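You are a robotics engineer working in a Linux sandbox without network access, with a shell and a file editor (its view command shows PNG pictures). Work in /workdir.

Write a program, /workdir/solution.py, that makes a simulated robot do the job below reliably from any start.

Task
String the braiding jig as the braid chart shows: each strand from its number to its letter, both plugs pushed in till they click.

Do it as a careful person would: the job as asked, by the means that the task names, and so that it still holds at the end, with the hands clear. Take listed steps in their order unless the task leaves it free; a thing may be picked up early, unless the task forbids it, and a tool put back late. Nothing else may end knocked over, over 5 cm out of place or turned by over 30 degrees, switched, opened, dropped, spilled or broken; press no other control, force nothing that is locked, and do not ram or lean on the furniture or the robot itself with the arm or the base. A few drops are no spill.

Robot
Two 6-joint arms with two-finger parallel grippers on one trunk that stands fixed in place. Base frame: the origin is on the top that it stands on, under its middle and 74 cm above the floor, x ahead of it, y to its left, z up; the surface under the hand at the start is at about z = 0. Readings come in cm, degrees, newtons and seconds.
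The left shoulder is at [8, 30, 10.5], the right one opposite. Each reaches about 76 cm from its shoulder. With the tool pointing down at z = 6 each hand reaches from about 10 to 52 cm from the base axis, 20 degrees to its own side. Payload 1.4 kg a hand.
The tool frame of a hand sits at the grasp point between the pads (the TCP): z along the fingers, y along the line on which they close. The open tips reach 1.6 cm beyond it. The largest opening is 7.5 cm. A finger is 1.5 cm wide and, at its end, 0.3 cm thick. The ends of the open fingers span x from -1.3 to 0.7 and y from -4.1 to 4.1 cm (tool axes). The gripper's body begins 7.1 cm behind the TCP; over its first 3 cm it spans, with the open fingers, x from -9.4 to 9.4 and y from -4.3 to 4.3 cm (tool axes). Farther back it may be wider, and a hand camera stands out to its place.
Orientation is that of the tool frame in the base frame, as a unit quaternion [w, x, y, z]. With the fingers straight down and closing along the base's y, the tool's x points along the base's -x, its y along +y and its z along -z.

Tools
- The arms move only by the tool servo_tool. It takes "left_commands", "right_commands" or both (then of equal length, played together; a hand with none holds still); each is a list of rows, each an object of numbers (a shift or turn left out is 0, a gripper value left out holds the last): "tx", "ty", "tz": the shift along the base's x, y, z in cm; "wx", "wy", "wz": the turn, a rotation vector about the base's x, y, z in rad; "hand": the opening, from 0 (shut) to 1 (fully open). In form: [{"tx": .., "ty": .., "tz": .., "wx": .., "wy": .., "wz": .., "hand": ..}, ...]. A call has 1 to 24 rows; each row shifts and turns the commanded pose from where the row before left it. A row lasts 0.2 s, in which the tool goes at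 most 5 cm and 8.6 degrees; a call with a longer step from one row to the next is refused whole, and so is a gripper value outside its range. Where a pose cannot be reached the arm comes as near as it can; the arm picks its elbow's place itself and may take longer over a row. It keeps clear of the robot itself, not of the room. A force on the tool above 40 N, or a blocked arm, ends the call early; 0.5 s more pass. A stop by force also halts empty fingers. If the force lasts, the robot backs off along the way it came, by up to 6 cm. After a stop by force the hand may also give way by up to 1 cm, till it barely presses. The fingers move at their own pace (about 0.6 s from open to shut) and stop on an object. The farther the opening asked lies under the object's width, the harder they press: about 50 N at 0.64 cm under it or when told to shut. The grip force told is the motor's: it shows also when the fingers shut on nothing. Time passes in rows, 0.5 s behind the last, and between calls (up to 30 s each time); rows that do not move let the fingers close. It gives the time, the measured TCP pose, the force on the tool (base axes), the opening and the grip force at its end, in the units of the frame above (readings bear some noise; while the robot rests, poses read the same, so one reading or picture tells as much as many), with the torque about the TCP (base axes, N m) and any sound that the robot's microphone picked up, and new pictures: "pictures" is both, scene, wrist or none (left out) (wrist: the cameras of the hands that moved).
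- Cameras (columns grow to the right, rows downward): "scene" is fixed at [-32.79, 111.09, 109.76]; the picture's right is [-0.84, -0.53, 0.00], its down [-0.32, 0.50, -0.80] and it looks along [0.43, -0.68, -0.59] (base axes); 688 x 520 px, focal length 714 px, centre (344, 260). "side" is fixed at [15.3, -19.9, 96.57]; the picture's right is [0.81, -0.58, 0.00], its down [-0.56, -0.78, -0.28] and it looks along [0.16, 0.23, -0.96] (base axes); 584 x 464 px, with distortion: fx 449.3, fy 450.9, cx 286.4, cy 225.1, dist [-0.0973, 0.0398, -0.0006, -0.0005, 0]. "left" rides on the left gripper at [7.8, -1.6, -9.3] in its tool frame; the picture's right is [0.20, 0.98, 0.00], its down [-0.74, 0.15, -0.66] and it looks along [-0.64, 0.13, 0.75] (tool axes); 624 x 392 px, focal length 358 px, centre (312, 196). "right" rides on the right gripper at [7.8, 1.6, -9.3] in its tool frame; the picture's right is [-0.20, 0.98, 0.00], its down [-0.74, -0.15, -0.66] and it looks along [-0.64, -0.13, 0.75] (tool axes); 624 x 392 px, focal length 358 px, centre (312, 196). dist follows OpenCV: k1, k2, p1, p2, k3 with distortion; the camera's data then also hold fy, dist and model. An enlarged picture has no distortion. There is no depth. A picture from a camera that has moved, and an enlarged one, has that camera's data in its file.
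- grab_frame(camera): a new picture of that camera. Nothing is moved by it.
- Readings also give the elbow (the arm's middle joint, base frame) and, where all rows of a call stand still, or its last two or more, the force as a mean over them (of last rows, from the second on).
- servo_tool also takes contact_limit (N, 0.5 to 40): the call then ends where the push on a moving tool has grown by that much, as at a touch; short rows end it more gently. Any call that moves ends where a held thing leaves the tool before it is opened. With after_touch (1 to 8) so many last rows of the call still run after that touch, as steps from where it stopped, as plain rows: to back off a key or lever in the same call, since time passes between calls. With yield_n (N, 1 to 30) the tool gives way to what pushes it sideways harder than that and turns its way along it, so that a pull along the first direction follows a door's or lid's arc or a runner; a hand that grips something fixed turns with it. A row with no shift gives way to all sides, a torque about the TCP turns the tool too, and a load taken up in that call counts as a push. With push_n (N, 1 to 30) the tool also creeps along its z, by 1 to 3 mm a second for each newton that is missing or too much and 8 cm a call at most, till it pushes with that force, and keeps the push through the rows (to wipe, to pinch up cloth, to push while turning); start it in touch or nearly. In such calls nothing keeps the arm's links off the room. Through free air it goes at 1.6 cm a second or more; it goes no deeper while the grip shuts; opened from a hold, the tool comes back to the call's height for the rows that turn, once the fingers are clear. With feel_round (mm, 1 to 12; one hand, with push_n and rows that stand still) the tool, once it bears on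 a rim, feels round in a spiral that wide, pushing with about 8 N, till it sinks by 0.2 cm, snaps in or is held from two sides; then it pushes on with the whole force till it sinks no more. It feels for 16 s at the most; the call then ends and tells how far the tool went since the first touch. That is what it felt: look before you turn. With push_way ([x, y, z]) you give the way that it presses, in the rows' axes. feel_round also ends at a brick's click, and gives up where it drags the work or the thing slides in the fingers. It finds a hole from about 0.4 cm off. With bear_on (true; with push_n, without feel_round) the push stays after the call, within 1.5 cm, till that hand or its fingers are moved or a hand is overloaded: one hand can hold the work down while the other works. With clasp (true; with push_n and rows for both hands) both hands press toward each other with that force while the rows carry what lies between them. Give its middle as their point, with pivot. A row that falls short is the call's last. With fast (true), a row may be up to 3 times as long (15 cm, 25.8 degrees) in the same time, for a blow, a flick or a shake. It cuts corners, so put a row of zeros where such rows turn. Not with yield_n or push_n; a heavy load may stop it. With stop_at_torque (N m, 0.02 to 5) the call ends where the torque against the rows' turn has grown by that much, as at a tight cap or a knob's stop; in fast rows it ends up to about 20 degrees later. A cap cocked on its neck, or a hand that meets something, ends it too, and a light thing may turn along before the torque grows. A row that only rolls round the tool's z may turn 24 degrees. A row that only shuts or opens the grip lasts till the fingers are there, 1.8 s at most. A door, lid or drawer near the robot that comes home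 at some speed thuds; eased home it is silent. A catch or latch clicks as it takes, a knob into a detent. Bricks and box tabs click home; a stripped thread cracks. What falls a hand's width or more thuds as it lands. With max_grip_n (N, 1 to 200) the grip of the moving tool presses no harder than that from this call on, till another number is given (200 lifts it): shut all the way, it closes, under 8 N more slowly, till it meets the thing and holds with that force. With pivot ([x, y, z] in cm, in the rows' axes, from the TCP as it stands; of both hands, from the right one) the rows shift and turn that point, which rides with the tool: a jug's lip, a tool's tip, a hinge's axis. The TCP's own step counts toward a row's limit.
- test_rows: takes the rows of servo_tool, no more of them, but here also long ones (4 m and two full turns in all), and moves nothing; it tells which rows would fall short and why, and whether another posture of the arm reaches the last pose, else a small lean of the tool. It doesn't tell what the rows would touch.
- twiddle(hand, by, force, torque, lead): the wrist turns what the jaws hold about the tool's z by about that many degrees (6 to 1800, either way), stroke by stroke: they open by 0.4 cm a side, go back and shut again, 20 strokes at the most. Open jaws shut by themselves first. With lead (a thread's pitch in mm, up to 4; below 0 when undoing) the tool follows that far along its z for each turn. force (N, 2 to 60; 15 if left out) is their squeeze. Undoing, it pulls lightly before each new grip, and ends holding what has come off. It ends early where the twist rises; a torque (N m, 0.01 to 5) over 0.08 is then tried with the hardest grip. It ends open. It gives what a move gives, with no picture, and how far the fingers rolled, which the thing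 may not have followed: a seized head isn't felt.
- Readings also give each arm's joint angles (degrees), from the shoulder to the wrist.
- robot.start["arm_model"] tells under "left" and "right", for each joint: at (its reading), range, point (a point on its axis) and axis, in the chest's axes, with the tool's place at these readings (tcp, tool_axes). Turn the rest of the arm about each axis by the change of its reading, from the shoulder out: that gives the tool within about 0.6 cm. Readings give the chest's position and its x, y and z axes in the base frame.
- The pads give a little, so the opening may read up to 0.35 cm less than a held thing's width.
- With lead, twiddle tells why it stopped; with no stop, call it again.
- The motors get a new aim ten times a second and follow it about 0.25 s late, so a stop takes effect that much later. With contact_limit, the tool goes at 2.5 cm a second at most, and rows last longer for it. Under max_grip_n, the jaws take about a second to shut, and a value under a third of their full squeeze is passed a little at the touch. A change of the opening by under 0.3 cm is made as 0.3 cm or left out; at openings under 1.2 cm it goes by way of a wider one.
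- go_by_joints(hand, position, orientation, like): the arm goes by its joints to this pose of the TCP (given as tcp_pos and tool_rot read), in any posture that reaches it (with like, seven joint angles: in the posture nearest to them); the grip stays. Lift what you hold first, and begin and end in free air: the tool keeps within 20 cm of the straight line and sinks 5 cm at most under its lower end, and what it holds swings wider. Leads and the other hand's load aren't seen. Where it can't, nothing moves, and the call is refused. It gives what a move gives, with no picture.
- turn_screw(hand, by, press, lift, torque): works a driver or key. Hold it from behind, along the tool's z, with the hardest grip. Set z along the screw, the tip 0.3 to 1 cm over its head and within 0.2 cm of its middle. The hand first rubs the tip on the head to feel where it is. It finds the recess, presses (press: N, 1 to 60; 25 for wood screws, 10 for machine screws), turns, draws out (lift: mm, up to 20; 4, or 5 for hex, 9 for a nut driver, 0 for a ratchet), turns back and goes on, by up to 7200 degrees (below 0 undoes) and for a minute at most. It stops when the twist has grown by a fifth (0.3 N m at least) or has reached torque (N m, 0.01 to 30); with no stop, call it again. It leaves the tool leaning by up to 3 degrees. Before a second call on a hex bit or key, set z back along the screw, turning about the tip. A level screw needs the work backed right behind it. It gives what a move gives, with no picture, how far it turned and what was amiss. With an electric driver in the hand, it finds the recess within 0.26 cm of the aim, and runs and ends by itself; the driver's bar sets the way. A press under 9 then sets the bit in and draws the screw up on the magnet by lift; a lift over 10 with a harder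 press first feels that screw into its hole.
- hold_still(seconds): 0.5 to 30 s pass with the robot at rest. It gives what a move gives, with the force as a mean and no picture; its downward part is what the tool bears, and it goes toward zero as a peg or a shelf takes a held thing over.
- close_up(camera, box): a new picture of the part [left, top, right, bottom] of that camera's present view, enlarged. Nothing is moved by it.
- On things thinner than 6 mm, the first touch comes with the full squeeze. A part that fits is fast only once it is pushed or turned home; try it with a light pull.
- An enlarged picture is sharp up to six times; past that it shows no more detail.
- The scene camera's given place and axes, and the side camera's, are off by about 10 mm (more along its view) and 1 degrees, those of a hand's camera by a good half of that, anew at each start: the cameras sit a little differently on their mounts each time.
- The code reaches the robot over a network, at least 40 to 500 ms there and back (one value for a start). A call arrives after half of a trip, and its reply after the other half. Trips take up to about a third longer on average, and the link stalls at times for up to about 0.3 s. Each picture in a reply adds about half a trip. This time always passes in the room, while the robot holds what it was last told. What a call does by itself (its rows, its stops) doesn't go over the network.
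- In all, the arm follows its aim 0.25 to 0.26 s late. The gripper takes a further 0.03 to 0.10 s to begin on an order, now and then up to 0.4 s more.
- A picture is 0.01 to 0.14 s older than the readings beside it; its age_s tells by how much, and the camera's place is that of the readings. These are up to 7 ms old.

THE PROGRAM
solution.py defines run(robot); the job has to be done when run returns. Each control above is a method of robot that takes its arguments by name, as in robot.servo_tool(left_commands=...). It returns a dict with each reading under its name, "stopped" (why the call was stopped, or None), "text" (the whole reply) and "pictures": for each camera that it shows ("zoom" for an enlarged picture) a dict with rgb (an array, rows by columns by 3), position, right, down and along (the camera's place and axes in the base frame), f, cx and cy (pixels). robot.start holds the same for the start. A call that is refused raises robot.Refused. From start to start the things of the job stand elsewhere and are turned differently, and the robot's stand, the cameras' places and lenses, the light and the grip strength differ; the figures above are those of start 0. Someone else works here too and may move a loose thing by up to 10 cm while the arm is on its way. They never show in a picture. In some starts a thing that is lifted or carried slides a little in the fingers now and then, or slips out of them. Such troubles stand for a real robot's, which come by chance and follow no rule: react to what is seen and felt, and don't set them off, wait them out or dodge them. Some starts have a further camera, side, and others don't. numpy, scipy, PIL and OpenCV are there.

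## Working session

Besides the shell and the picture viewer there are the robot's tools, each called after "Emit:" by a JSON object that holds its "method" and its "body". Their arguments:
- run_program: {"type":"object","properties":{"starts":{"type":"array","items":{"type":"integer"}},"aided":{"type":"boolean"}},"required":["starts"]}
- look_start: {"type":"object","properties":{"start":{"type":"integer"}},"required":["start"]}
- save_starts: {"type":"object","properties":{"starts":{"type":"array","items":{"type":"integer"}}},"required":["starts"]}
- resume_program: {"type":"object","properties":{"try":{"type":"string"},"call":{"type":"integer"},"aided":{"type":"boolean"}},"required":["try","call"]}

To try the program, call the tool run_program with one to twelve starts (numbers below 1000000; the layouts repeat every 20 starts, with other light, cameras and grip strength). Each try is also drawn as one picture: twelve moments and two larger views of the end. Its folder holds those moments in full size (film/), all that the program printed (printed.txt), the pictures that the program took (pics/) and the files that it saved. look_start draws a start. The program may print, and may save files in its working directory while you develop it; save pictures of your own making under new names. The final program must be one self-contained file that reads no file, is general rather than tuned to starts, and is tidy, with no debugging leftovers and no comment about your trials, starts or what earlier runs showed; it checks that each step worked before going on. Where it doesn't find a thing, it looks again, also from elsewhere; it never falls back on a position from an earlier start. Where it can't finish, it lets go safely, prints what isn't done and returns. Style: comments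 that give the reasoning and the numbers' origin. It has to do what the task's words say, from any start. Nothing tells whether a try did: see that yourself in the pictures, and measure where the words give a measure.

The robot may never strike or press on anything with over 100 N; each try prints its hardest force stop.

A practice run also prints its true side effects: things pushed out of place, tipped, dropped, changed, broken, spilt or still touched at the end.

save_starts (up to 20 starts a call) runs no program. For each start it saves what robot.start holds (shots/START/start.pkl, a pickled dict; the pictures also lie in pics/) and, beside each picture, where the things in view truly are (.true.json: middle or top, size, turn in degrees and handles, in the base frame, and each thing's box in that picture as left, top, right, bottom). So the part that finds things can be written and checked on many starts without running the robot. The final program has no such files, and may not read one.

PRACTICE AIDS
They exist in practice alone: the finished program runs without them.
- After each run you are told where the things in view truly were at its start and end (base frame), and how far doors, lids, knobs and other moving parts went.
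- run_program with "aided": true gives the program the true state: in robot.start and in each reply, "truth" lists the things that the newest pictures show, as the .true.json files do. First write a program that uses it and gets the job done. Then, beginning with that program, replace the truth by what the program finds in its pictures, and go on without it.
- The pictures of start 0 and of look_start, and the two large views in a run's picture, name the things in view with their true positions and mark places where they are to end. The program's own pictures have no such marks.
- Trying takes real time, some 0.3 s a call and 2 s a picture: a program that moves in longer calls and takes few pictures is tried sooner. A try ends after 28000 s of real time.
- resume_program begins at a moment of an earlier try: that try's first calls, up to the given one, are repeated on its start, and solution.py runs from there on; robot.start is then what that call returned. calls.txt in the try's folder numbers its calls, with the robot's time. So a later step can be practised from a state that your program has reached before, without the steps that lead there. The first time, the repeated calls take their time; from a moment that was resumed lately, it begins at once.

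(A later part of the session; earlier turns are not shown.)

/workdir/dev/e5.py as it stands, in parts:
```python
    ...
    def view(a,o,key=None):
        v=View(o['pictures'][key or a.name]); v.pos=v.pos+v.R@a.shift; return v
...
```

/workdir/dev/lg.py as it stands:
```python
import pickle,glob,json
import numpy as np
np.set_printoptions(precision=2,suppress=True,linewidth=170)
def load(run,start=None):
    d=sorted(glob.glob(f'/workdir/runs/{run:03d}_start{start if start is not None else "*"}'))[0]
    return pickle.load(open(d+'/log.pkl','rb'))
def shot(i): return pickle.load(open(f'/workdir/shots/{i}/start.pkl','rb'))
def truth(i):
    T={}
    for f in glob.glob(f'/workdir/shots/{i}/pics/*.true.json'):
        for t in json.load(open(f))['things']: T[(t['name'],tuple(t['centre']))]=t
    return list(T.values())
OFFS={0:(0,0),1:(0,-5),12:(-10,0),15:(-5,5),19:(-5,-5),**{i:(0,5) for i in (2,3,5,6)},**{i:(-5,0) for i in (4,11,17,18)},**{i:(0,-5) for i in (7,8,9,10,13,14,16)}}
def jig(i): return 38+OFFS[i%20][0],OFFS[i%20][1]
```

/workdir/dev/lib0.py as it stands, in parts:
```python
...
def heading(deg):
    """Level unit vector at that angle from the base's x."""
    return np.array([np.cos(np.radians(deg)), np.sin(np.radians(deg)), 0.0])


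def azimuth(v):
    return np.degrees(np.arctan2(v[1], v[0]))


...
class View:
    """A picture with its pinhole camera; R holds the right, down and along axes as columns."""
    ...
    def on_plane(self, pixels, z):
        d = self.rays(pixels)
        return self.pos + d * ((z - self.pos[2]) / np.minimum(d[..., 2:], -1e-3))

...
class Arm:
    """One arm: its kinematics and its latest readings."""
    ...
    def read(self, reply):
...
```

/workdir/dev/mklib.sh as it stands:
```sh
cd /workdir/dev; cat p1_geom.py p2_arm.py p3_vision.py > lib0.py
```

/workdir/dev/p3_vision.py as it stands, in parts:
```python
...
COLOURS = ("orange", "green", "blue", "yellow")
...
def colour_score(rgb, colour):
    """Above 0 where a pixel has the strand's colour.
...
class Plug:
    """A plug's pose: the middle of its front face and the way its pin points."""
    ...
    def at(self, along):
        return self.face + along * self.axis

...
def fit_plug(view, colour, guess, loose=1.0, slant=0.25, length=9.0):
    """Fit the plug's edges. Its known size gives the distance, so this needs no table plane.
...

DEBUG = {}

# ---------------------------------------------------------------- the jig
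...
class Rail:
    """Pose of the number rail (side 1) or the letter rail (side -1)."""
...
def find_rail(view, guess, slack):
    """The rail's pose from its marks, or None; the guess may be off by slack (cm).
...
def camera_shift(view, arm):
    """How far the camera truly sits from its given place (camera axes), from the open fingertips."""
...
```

View /workdir/tmp/m.png

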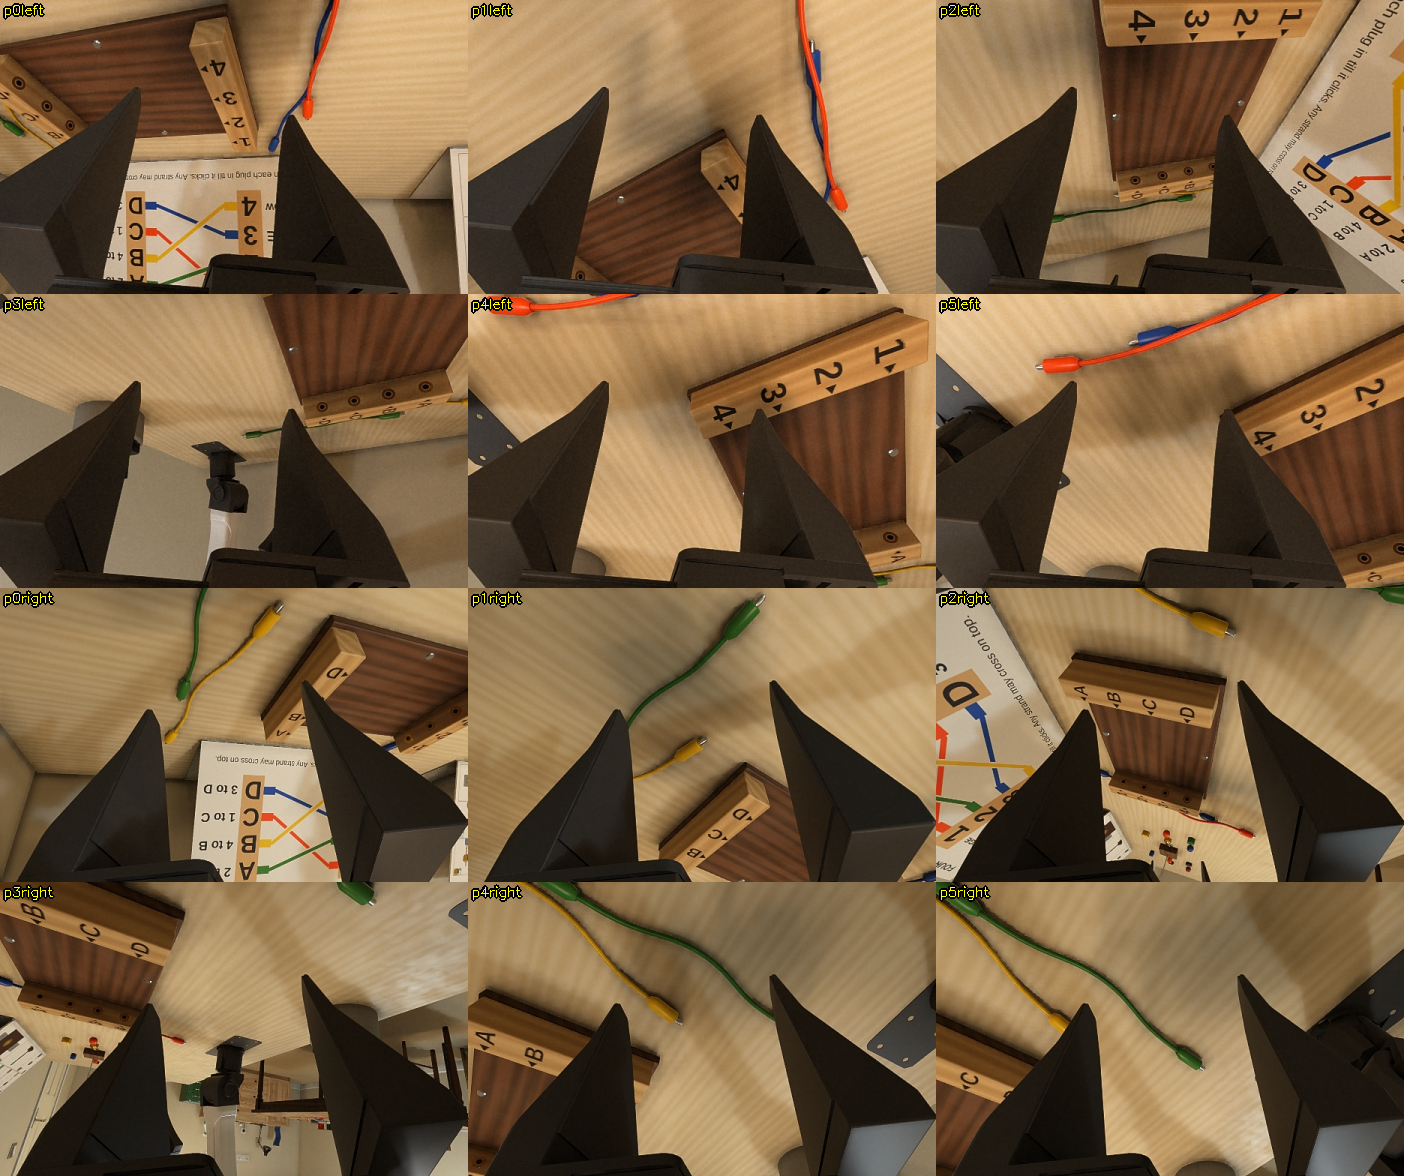

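```bash
cd /workdir/dev; python3 - <<'E'
s=open('p3_vision.py').read()
s=s.replace('DEBUG = {}\n','''def find_plugs(view, colour, floor):
    """The plugs of a colour in a picture, as (plug, share of its outline found).

    floor(pixels) gives the points where a plug seen there would lie (NaN where none can).
    """
    patch = cv2.morphologyEx((colour_score(view.rgb, colour) > 0).astype(np.uint8), cv2.MORPH_CLOSE, np.ones((3, 3)))
    rows, columns = np.nonzero(patch)
    points = floor(np.column_stack([columns, rows]))
    radius = cv2.distanceTransform(patch, cv2.DIST_L2, 5)[rows, columns] * ((points - view.pos) @ view.R[:, 2]) / view.f
    thick = np.zeros_like(patch)
    thick[rows, columns] = radius > 0.42   # between the cord's 0.22 and the plug's 0.65
    count, labels = cv2.connectedComponents(cv2.dilate(thick, np.ones((3, 3))))
    found = []
    for i in range(1, count):
        core = points[(labels[rows, columns] == i) & (radius > 0.42)]
        if len(core) < 12:
            continue
        middle = core.mean(0)
        # The cord tells the plug's line and its rear end: it leaves the body straight.
        offsets = (points - middle) * [1, 1, 0]
        distance = np.linalg.norm(offsets, axis=1)
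        near = offsets[(distance > 2.6) & (distance < 4.2)]
        line = np.linalg.svd(offsets[distance < 2.4], full_matrices=False)[2][0]
        cord = [np.sum(near @ way > 0.85 * np.linalg.norm(near, axis=1)) for way in (line, -line)]
        if max(cord) >= 5:
            axis = -line if cord[0] > cord[1] else line
            plug, share = fit_plug(view, colour, Plug(middle + 1.35 * axis, axis), loose=0.5, slant=0.15)
            if share > 0.5:
                found.append((plug, share))
    return found


DEBUG = {}
''')
open('p3_vision.py','w').write(s)
E
sh mklib.sh; cat > t_sv.py <<'E'
from dbg import *
import time,sys
for st in (0,3,4,8,10,12,14,15):
    L=load(11,st); xc,yc=jig(st); T=truth(st); print('start',st)
    for h in('left','right'):
        a=Arm(L[0][3],h); S=[]
        for tag,n,k,o in L:
            a.read(o); S.append(camera_shift(View(o['pictures'][h]),a))
        ok=np.array([s for s in S if s is not None]); sh=np.median(ok,0); print(h,len(ok),'spread',np.abs(ok-sh).max(1))
        out=[];rs=[]
        for tag,n,k,o in L:
            v=View(o['pictures'][h]); v.pos=v.pos+v.R@sh
            r=find_rail(v,Rail(a.side,[34,a.side*11.3,3.3]),8)
            if r: rs.append(f'{tag}{r.origin-[xc,yc+a.side*11.3,3.3]}')
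            def floor(px):
                p=v.on_plane(px,.65); p[(p[:,0]>xc+15)|(np.abs(p[:,1]-yc)>41)|(p[:,0]<0)|(np.linalg.norm(p-v.pos,axis=1)>50)]=np.nan; return p
            for c in COLOURS:
                for pl,q in find_plugs(v,c,floor):
                    ts=sorted([t for t in T if t['name']==c+' cord plug'],key=lambda t:t['centre'][0])
                    j=int(np.argmin([np.linalg.norm(pl.at(-1.2)-t['centre']) for t in ts])); t=ts[j]
                    u=heading(t['yaw']+90); u*=np.sign(u[0])*(1 if j else -1)
                    out.append(f"{c[0]}{j}:{tag[-1]} q{q:.1f} d{np.linalg.norm((pl.at(-1.2)-t['centre'])[:2]):.1f} a{(azimuth(pl.axis)-azimuth(u)+180)%360-180:.0f}")
        print('   ',' '.join(rs)); print('   ',' | '.join(sorted(out)))
E
time python3 t_sv.py
```

```text
start 0
left 6 spread [0.07 0.07 0.19 0.07 0.04 0.34]
    p0[-0.09  0.48 -0.45] p1[-0.48  0.9  -0.43] p2[-0.25  0.43 -0.25] p4[-0.05  0.6  -0.14]
    b0:0 q1.0 d3.4 a11 | b0:1 q1.0 d3.8 a17 | b0:4 q1.0 d0.2 a2 | b0:5 q1.0 d0.4 a4 | o0:0 q1.0 d2.5 a8 | o0:4 q1.0 d0.5 a5 | o0:5 q1.0 d0.7 a7 | y0:3 q1.0 d6.3 a32
right 2 spread [0.02 0.02]
    p1[-0.82  1.27 -0.52] p2[-0.16  0.78 -0.34]
    g0:0 q1.0 d1.4 a-4 | g0:1 q1.0 d0.9 a-5 | g0:2 q1.0 d1.0 a4 | g0:4 q1.0 d0.2 a2 | g0:5 q1.0 d1.0 a-51 | g1:t q1.0 d1.1 a1 | y0:1 q1.0 d0.7 a-0 | y0:1 q1.0 d0.8 a2 | y0:2 q1.0 d1.2 a4 | y0:3 q1.0 d0.9 a5 | y0:4 q1.0 d2.1 a4 | y0:5 q1.0 d2.6 a7 | y1:0 q1.0 d1.7 a0 | y1:4 q0.8 d0.5 a-18 | y1:5 q1.0 d0.5 a3 | y1:5 q1.0 d0.5 a3
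start 3
left 5 spread [0.05 0.12 0.05 0.   0.03]
    p0[0.41 0.14 0.58] p2[ 0.27 -0.27  0.86] p4[ 0.13 -0.26  0.54]
    b0:5 q1.0 d0.9 a2 | o0:4 q1.0 d0.2 a-7 | o0:5 q1.0 d0.1 a-8 | o1:0 q1.0 d2.1 a3 | o1:1 q1.0 d1.6 a1 | o1:t q1.0 d0.7 a2
right 5 spread [0.09 0.08 0.02 0.08 0.05]
    p2[0.52 0.25 0.21]
    g0:1 q1.0 d0.4 a-4 | g0:5 q1.0 d0.9 a-2 | g1:0 q1.0 d1.4 a-4 | g1:4 q1.0 d1.3 a-3 | g1:5 q1.0 d2.2 a-5 | g1:t q1.0 d0.9 a-5 | y0:0 q1.0 d1.6 a-10 | y0:1 q1.0 d1.7 a-11 | y0:2 q1.0 d0.6 a-13 | y0:4 q1.0 d1.0 a-9 | y0:5 q0.8 d3.1 a-3
start 4
left 3 spread [0.06 0.02 0.11]
    p0[-0.79  0.2  -0.6 ] p1[-0.98  0.19 -0.54] p2[-0.33  0.13 -0.41] p3[-0.42 -0.34 -0.09]
    b0:1 q1.0 d0.4 a-0 | b0:3 q1.0 d1.1 a-1 | b0:5 q1.0 d0.8 a-1 | b1:0 q1.0 d1.4 a-0 | b1:1 q1.0 d1.1 a-1 | b1:5 q1.0 d0.3 a2 | b1:t q1.0 d0.1 a-0 | o0:1 q1.0 d0.2 a-0 | o0:5 q1.0 d0.7 a3 | o1:0 q1.0 d2.4 a-1 | o1:1 q1.0 d0.8 a0 | o1:2 q1.0 d0.6 a-3 | o1:4 q1.0 d0.7 a-1 | o1:5 q1.0 d0.5 a1 | o1:t q1.0 d0.5 a1
right 5 spread [0.06 0.11 0.05 0.09 0.1 ]
    p0[ 0.13  0.19 -0.41] p1[-0.23  0.21 -0.23] p2[ 0.13  0.38 -0.03] p3[-0.54  0.17 -0.66]
    g0:1 q1.0 d1.8 a3 | g0:5 q1.0 d1.0 a-2 | y0:1 q1.0 d0.9 a-1 | y0:5 q1.0 d1.2 a-6 | y1:0 q1.0 d4.9 a-2 | y1:4 q1.0 d0.9 a-0 | y1:5 q1.0 d1.2 a-2 | y1:t q1.0 d0.6 a-3
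start 8
left 4 spread [0.05 0.05 0.04 0.06]
    p0[-0.56  0.7  -1.15] p2[-0.9   1.15 -1.37]
    b0:1 q1.0 d1.5 a5 | b0:4 q1.0 d1.5 a5 | b0:5 q1.0 d1.1 a6 | b1:0 q1.0 d1.0 a4 | b1:1 q1.0 d9.2 a10 | b1:t q1.0 d1.3 a-5 | o0:1 q1.0 d0.7 a8 | o0:3 q1.0 d1.3 a7 | o0:5 q1.0 d0.4 a9 | o1:0 q1.0 d1.6 a1 | o1:1 q0.9 d3.0 a2 | o1:2 q1.0 d2.1 a2 | o1:4 q1.0 d2.1 a4 | o1:5 q1.0 d2.5 a5
right 5 spread [0.09 0.13 0.06 0.07 0.34]
    p0[-0.62 -1.24 -1.86] p4[-0.11 -1.53 -0.74]
    g0:4 q1.0 d1.7 a-2 | g1:0 q1.0 d2.7 a-4 | g1:1 q1.0 d3.7 a-3 | o0:3 q1.0 d3.1 a-7 | y0:4 q1.0 d1.4 a-3 | y0:5 q1.0 d1.5 a-4 | y1:0 q1.0 d2.9 a-2 | y1:1 q1.0 d4.0 a-5 | y1:5 q1.0 d3.6 a5
start 10
left 5 spread [0.05 1.33 0.03 0.03 0.06]
    p1[-1.29  0.82 -1.09] p2[-0.78  1.06 -1.29]
    b0:1 q1.0 d1.2 a0 | b0:3 q1.0 d1.4 a-2 | b0:5 q1.0 d1.5 a-1 | b1:0 q1.0 d0.9 a-1 | b1:4 q1.0 d0.2 a1 | b1:5 q1.0 d0.2 a1 | o0:1 q1.0 d1.2 a-1 | o0:2 q1.0 d1.3 a-5 | o0:3 q1.0 d1.2 a0 | o0:4 q1.0 d1.7 a-3 | o0:5 q1.0 d1.6 a-2 | o1:0 q1.0 d0.5 a1 | o1:1 q1.0 d0.4 a1 | o1:2 q1.0 d0.4 a3 | o1:4 q1.0 d0.4 a0 | o1:5 q1.0 d0.6 a-0
right 6 spread [0.04 0.03 0.02 0.09 0.07 0.06]
    p0[-0.89  0.58 -1.2 ] p4[-0.89  0.36 -0.79]
    g0:0 q1.0 d1.8 a3 | g0:1 q1.0 d1.8 a3 | g0:t q1.0 d0.2 a1 | o0:3 q1.0 d1.0 a-1 | o0:4 q1.0 d1.4 a4 | y0:1 q1.0 d1.0 a1 | y0:3 q1.0 d1.0 a2 | y0:4 q1.0 d2.8 a-6 | y0:5 q1.0 d2.0 a2 | y1:0 q1.0 d0.3 a1 | y1:4 q1.0 d0.5 a1 | y1:5 q1.0 d0.8 a1
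start 12
left 4 spread [0.48 0.17 0.17 0.17]
    p3[-0.07 -0.67  0.5 ]
    b0:3 q1.0 d3.1 a4 | b0:5 q1.0 d2.8 a4 | b1:0 q1.0 d0.9 a-0 | b1:1 q1.0 d0.5 a2 | b1:2 q1.0 d1.5 a3 | b1:3 q0.9 d5.3 a-1 | b1:4 q1.0 d1.2 a0 | o0:1 q1.0 d1.6 a3 | o0:2 q0.9 d9.3 a-154 | o0:3 q1.0 d1.9 a2 | o0:5 q1.0 d2.2 a4 | o1:0 q1.0 d2.8 a2 | o1:1 q1.0 d1.7 a5 | o1:2 q1.0 d2.3 a6 | o1:4 q1.0 d1.5 a5 | o1:5 q1.0 d1.7 a9
right 3 spread [0.06 0.02 0.03]
    p1[-0.29 -1.42 -0.66] p2[-0.2  -0.97 -1.13] p3[-1.15 -0.73 -1.31]
    g0:4 q1.0 d1.5 a-2 | g1:0 q1.0 d2.7 a-3 | g1:1 q1.0 d3.2 a-2 | o1:3 q1.0 d0.6 a-8 | o1:5 q1.0 d9.7 a-13 | y0:3 q0.9 d1.2 a-5 | y0:5 q0.9 d0.8 a-11 | y1:0 q1.0 d1.9 a-3 | y1:1 q1.0 d2.6 a0 | y1:4 q1.0 d2.3 a-0 | y1:5 q1.0 d2.7 a-4
start 14
left 5 spread [0.12 0.06 0.03 0.03 0.05]
    p2[-0.49 -1.23  1.13]
    b0:1 q1.0 d1.2 a1 | b0:2 q1.0 d1.6 a2 | b0:4 q1.0 d1.1 a4 | b0:5 q1.0 d1.1 a2 | b1:0 q1.0 d3.2 a-3 | b1:2 q1.0 d3.4 a-1 | b1:4 q1.0 d2.1 a-1 | b1:t q1.0 d1.1 a-1 | o0:1 q1.0 d1.0 a-0 | o0:2 q1.0 d6.0 a2 | o0:3 q1.0 d1.2 a1 | o0:5 q1.0 d0.9 a3 | o1:0 q1.0 d2.4 a-3 | o1:1 q1.0 d2.1 a-3 | o1:2 q1.0 d2.9 a-0 | o1:4 q1.0 d2.1 a-2 | o1:4 q1.0 d2.2 a-0 | o1:5 q1.0 d1.9 a1 | o1:t q1.0 d0.1 a-1
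right 3 spread [0.06 0.11 0.07]
    p0[-0.3   0.27 -1.03] p4[-0.25  0.3  -0.46]
    b0:2 q1.0 d1.3 a-26 | b0:3 q1.0 d4.2 a-2 | g0:4 q1.0 d1.0 a1 | g1:0 q1.0 d1.7 a1 | g1:1 q1.0 d1.8 a1 | y0:1 q1.0 d1.0 a1 | y0:4 q1.0 d0.4 a1 | y0:5 q1.0 d0.7 a-0 | y1:0 q1.0 d5.9 a-3 | y1:t q1.0 d0.8 a-2
start 15
left 4 spread [0.03 0.02 0.07 0.1 ]
    p0[ 0.07 -0.64  0.55] p2[-0.33 -0.89  0.45] p4[-0.25 -0.61  0.16]
    b0:4 q1.0 d1.4 a0 | b0:5 q0.9 d1.4 a22 | b1:0 q1.0 d2.9 a2 | b1:4 q1.0 d1.1 a3 | b1:5 q1.0 d1.4 a3 | b1:t q1.0 d1.4 a3 | o0:1 q1.0 d1.5 a-1 | o0:3 q1.0 d2.1 a1 | o0:5 q1.0 d2.5 a1 | o1:0 q1.0 d2.0 a3 | o1:1 q1.0 d1.2 a3 | o1:4 q1.0 d0.7 a7 | o1:5 q1.0 d0.7 a0
right 4 spread [0.06 0.06 0.08 0.07]
    
    g0:1 q1.0 d0.8 a-2 | g0:5 q1.0 d0.6 a-0 | g1:0 q1.0 d1.6 a-1 | g1:1 q0.9 d9.4 a4 | g1:t q1.0 d1.0 a-5 | y0:2 q1.0 d1.1 a-10 | y0:3 q0.9 d0.6 a-3 | y0:4 q0.9 d1.1 a-1 | y0:5 q0.8 d1.1 a-27 | y1:0 q1.0 d6.6 a-10 | y1:2 q1.0 d1.4 a-5 | y1:4 q1.0 d1.5 a-2 | y1:t q1.0 d1.1 a-6
real	0m41.273s
user	0m40.436s
sys	0m1.370s
```

```bash
cd /workdir/dev; ls -la; cat mklib.sh; cat p1_geom.py p2_arm.py
```

```text
total 184
drwxr-xr-x 2 agent agent  4096 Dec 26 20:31 .
drwxr-xr-x 8 agent agent  4096 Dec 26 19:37 ..
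-rw-r--r-- 1 agent agent  1878 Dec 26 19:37 base0.py
-rw-r--r-- 1 agent agent  1893 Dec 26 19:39 cover.py
-rw-r--r-- 1 agent agent  1133 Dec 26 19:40 cover2.py
-rw-r--r-- 1 agent agent  1923 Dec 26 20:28 cover3.py
-rw-r--r-- 1 agent agent  1974 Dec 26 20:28 dbg.py
-rw-r--r-- 1 agent agent  1765 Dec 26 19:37 e1.py
-rw-r--r-- 1 agent agent  2283 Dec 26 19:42 e2.py
-rw-r--r-- 1 agent agent   669 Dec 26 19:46 e3.py
-rw-r--r-- 1 agent agent  1889 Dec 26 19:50 e4.py
-rw-r--r-- 1 agent agent  4282 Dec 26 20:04 e5.py
-rw-r--r-- 1 agent agent  1376 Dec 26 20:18 e6.py
-rw-r--r-- 1 agent agent   297 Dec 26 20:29 e7.py
-rw-r--r-- 1 agent agent  1647 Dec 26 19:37 kin.py
-rw-r--r-- 1 agent agent   764 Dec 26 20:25 lg.py
-rw-r--r-- 1 agent agent 23202 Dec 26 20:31 lib0.py
-rw-r--r-- 1 agent agent    65 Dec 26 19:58 mklib.sh
-rw-r--r-- 1 agent agent   835 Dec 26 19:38 mont.py
-rw-r--r-- 1 agent agent  2522 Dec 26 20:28 p1_geom.py
-rw-r--r-- 1 agent agent  4564 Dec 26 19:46 p2_arm.py
-rw-r--r-- 1 agent agent 16116 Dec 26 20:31 p3_vision.py
-rw-r--r-- 1 agent agent  3849 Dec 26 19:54 t_ba.py
-rw-r--r-- 1 agent agent   178 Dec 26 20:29 t_c.py
-rw-r--r-- 1 agent agent   505 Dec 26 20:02 t_cam.py
-rw-r--r-- 1 agent agent  1240 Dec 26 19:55 t_col.py
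-rw-r--r-- 1 agent agent   738 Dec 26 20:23 t_f.py
-rw-r--r-- 1 agent agent   772 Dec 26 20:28 t_fit.py
-rw-r--r-- 1 agent agent  1542 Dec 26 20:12 t_k.py
-rw-r--r-- 1 agent agent   997 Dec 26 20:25 t_lay.py
-rw-r--r-- 1 agent agent  1669 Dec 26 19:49 t_marks.py
-rw-r--r-- 1 agent agent   358 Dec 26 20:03 t_r.py
-rw-r--r-- 1 agent agent  1426 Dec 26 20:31 t_sv.py
-rw-r--r-- 1 agent agent  1451 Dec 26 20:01 t_tips.py
-rw-r--r-- 1 agent agent  1282 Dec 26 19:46 x_bot.py
-rw-r--r-- 1 agent agent  1445 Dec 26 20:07 x_model.py
cd /workdir/dev; cat p1_geom.py p2_arm.py p3_vision.py > lib0.py
import itertools

import cv2
import numpy as np
from scipy import ndimage
from scipy.optimize import least_squares
from scipy.spatial.transform import Rotation

UP = np.array([0.0, 0.0, 1.0])


# ---------------------------------------------------------------- geometry

def rot(v):
    """Rotation matrix of a rotation vector (rad)."""
    return cv2.Rodrigues(np.asarray(v, float))[0]


def rotvec(R):
    return Rotation.from_matrix(R).as_rotvec()


def unit(v):
    return v / np.linalg.norm(v)


def heading(deg):
    """Level unit vector at that angle from the base's x."""
    return np.array([np.cos(np.radians(deg)), np.sin(np.radians(deg)), 0.0])


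def azimuth(v):
    return np.degrees(np.arctan2(v[1], v[0]))


def tool(view, pitch=0.0, roll=0.0):
    """Tool orientation, fingers about down, its camera looking towards azimuth `view`.

    pitch > 0 swings the fingertips the way the camera looks, roll > 0 to the left of that.
    A plug is held along the tool's x, so roll only turns it about its own axis.
    """
    view, pitch, roll = np.radians([view, pitch, roll])
    return rot([0, 0, view]) @ rot([roll, 0, 0]) @ rot([0, -pitch, 0]) @ np.diag([-1.0, 1.0, -1.0])


class View:
    """A picture with its pinhole camera; R holds the right, down and along axes as columns."""

    def __init__(self, pic):
        self.rgb = pic["rgb"]
        self.pos = np.array(pic["position"], float)
        self.R = Rotation.from_matrix(np.column_stack([pic["right"], pic["down"], pic["along"]])).as_matrix()
        self.f = pic["f"]
        self.centre = np.array([pic["cx"], pic["cy"]]) - 0.5   # array indices name a pixel's middle

    def project(self, points):
        p = (np.asarray(points) - self.pos) @ self.R
        return self.centre + self.f * p[..., :2] / np.maximum(p[..., 2:], 1e-3)

    def rays(self, pixels):
        d = (np.asarray(pixels, float) - self.centre) / self.f
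        return np.concatenate([d, np.ones_like(d[..., :1])], -1) @ self.R.T

    def on_plane(self, pixels, z):
        d = self.rays(pixels)
        return self.pos + d * ((z - self.pos[2]) / np.minimum(d[..., 2:], -1e-3))

    def inside(self, pixels, border=0):
        return np.all((pixels >= border) & (pixels <= np.array(self.rgb.shape[1::-1]) - 1 - border), -1)

    def sample(self, image, points):
        """The image's values where a grid of points shows (0 outside the picture)."""
        p = self.project(points).astype(np.float32)
        return cv2.remap(image, p[..., 0], p[..., 1], cv2.INTER_LINEAR)


# ---------------------------------------------------------------- the arms

class Arm:
    """One arm: its kinematics and its latest readings."""

    def __init__(self, start, name):
        self.name = name
        self.side = 1 if name == "left" else -1
        model = start["arm_model"][name]
        chest, axes = np.array(start["chest position"]), np.array(start["chest axes"]).T
        self.real = [i for i, (lo, hi) in enumerate(model["range"]) if hi > lo]   # one entry is a dummy
        self.home = np.radians(model["at"])[self.real]
        self.limits = np.radians(model["range"])[self.real]
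        self.points = np.array(model["point"])[self.real] @ axes.T + chest
        self.axes = np.array([unit(axes @ model["axis"][i]) for i in self.real])
        self.tcp = axes @ model["tcp"] + chest
        self.tool_axes = Rotation.from_matrix(axes @ np.array(model["tool_axes"]).T).as_matrix()
        self.read(start)

    def read(self, reply):
        if self.name + "_tcp_pos" in reply:
            w, x, y, z = reply[self.name + "_tool_rot"]
            self.p = np.array(reply[self.name + "_tcp_pos"], float)
            self.R = Rotation.from_quat([x, y, z, w]).as_matrix()
            self.q = np.radians(reply[self.name + "_joint angles"])[self.real]
            self.width = reply[self.name + "_gripper_width"]
            self.force = np.array(reply[self.name + "_ft_force"])

    def mirrored(self, x, y, z, view, pitch, roll):
        """A pose written for the left arm, as it is for this one."""
        return np.array([x, self.side * y, z], float), tool(self.side * view, pitch, self.side * roll)

    def forward(self, q):
        """TCP, tool orientation, and each joint's point and axis at the angles q."""
        R, t, points, axes = np.eye(3), np.zeros(3), [], []
        for point, axis, turn in zip(self.points, self.axes, q - self.home):
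            points.append(R @ point + t)
            axes.append(R @ axis)
            step = rot(axis * turn)
            t = t + R @ (point - step @ point)
            R = R @ step
        return R @ self.tcp + t, R @ self.tool_axes, np.array(points), np.array(axes)

    def solve(self, p, R):
        """Joint angles for a pose and their least distance from a limit (degrees; below 0: out of reach)."""
        # Seed: the start posture, swung towards the target and rolled to its view.
        q = self.home.copy()
        bearing = azimuth(p - self.points[0])
        q[0] = np.radians(bearing) * np.sign(self.axes[0][2])
        q[5] = np.radians((azimuth(np.cross(R[:, 1], UP)) - bearing + 180) % 360 - 180) * np.sign(self.axes[5][2])
        for _ in range(30):
            p0, R0, points, axes = self.forward(q)
            error = np.r_[p - p0, 20 * cv2.Rodrigues(R @ R0.T)[0].ravel()]   # 20 cm: about the hand's length
            if np.abs(error).max() < 0.02:
                return q, np.degrees(np.minimum(q - self.limits[:, 0], self.limits[:, 1] - q).min())
            J = np.vstack([np.cross(axes, p0 - points).T, 20 * axes.T])
            step = np.linalg.solve(J.T @ J + np.eye(6), J.T @ error)
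            q = q + step * min(1.0, 0.5 / np.abs(step).max())
        return q, -90.0

    def line(self, p, R):
        """Straight path from the present pose, as a function of 0..1."""
        p0, R0, turn = self.p, self.R, rotvec(R @ self.R.T)
        return lambda s: (p0 + s * (p - p0), rot(s * turn) @ R0)

    def swing(self, p, R):
        """Path that is straight in the joints, so it stays inside their limits all the way."""
        q0, q1 = self.q, self.solve(p, R)[0]
        slip = self.p - self.forward(q0)[0]   # the model and the readings differ by a few mm

        def path(s):
            position, orientation = self.forward(q0 + s * (q1 - q0))[:2]
            return position + (1 - s) * slip, orientation
        return path


def row(shift=(0, 0, 0), turn=(0, 0, 0), **more):
    return dict(zip(("tx", "ty", "tz", "wx", "wy", "wz"), map(float, [*shift, *turn])), **more)


def rows_along(path, count):
    poses = [path(s) for s in np.linspace(0, 1, count + 1)]
    return [row(p1 - p0, rotvec(R1 @ R0.T)) for (p0, R0), (p1, R1) in zip(poses, poses[1:])]


def rows_needed(path, step):
    """Rows for a path at `step` cm a row; a row's turn stays under the servo's 8.6 degrees."""
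    rows = np.array([list(r.values()) for r in rows_along(path, 12)])
    shift, turn = np.linalg.norm(rows[:, :3], axis=1).max(), np.linalg.norm(rows[:, 3:], axis=1).max()
    return max(1, int(np.ceil(12 * max(shift / step, turn / min(0.135, 0.07 * step)))))
```

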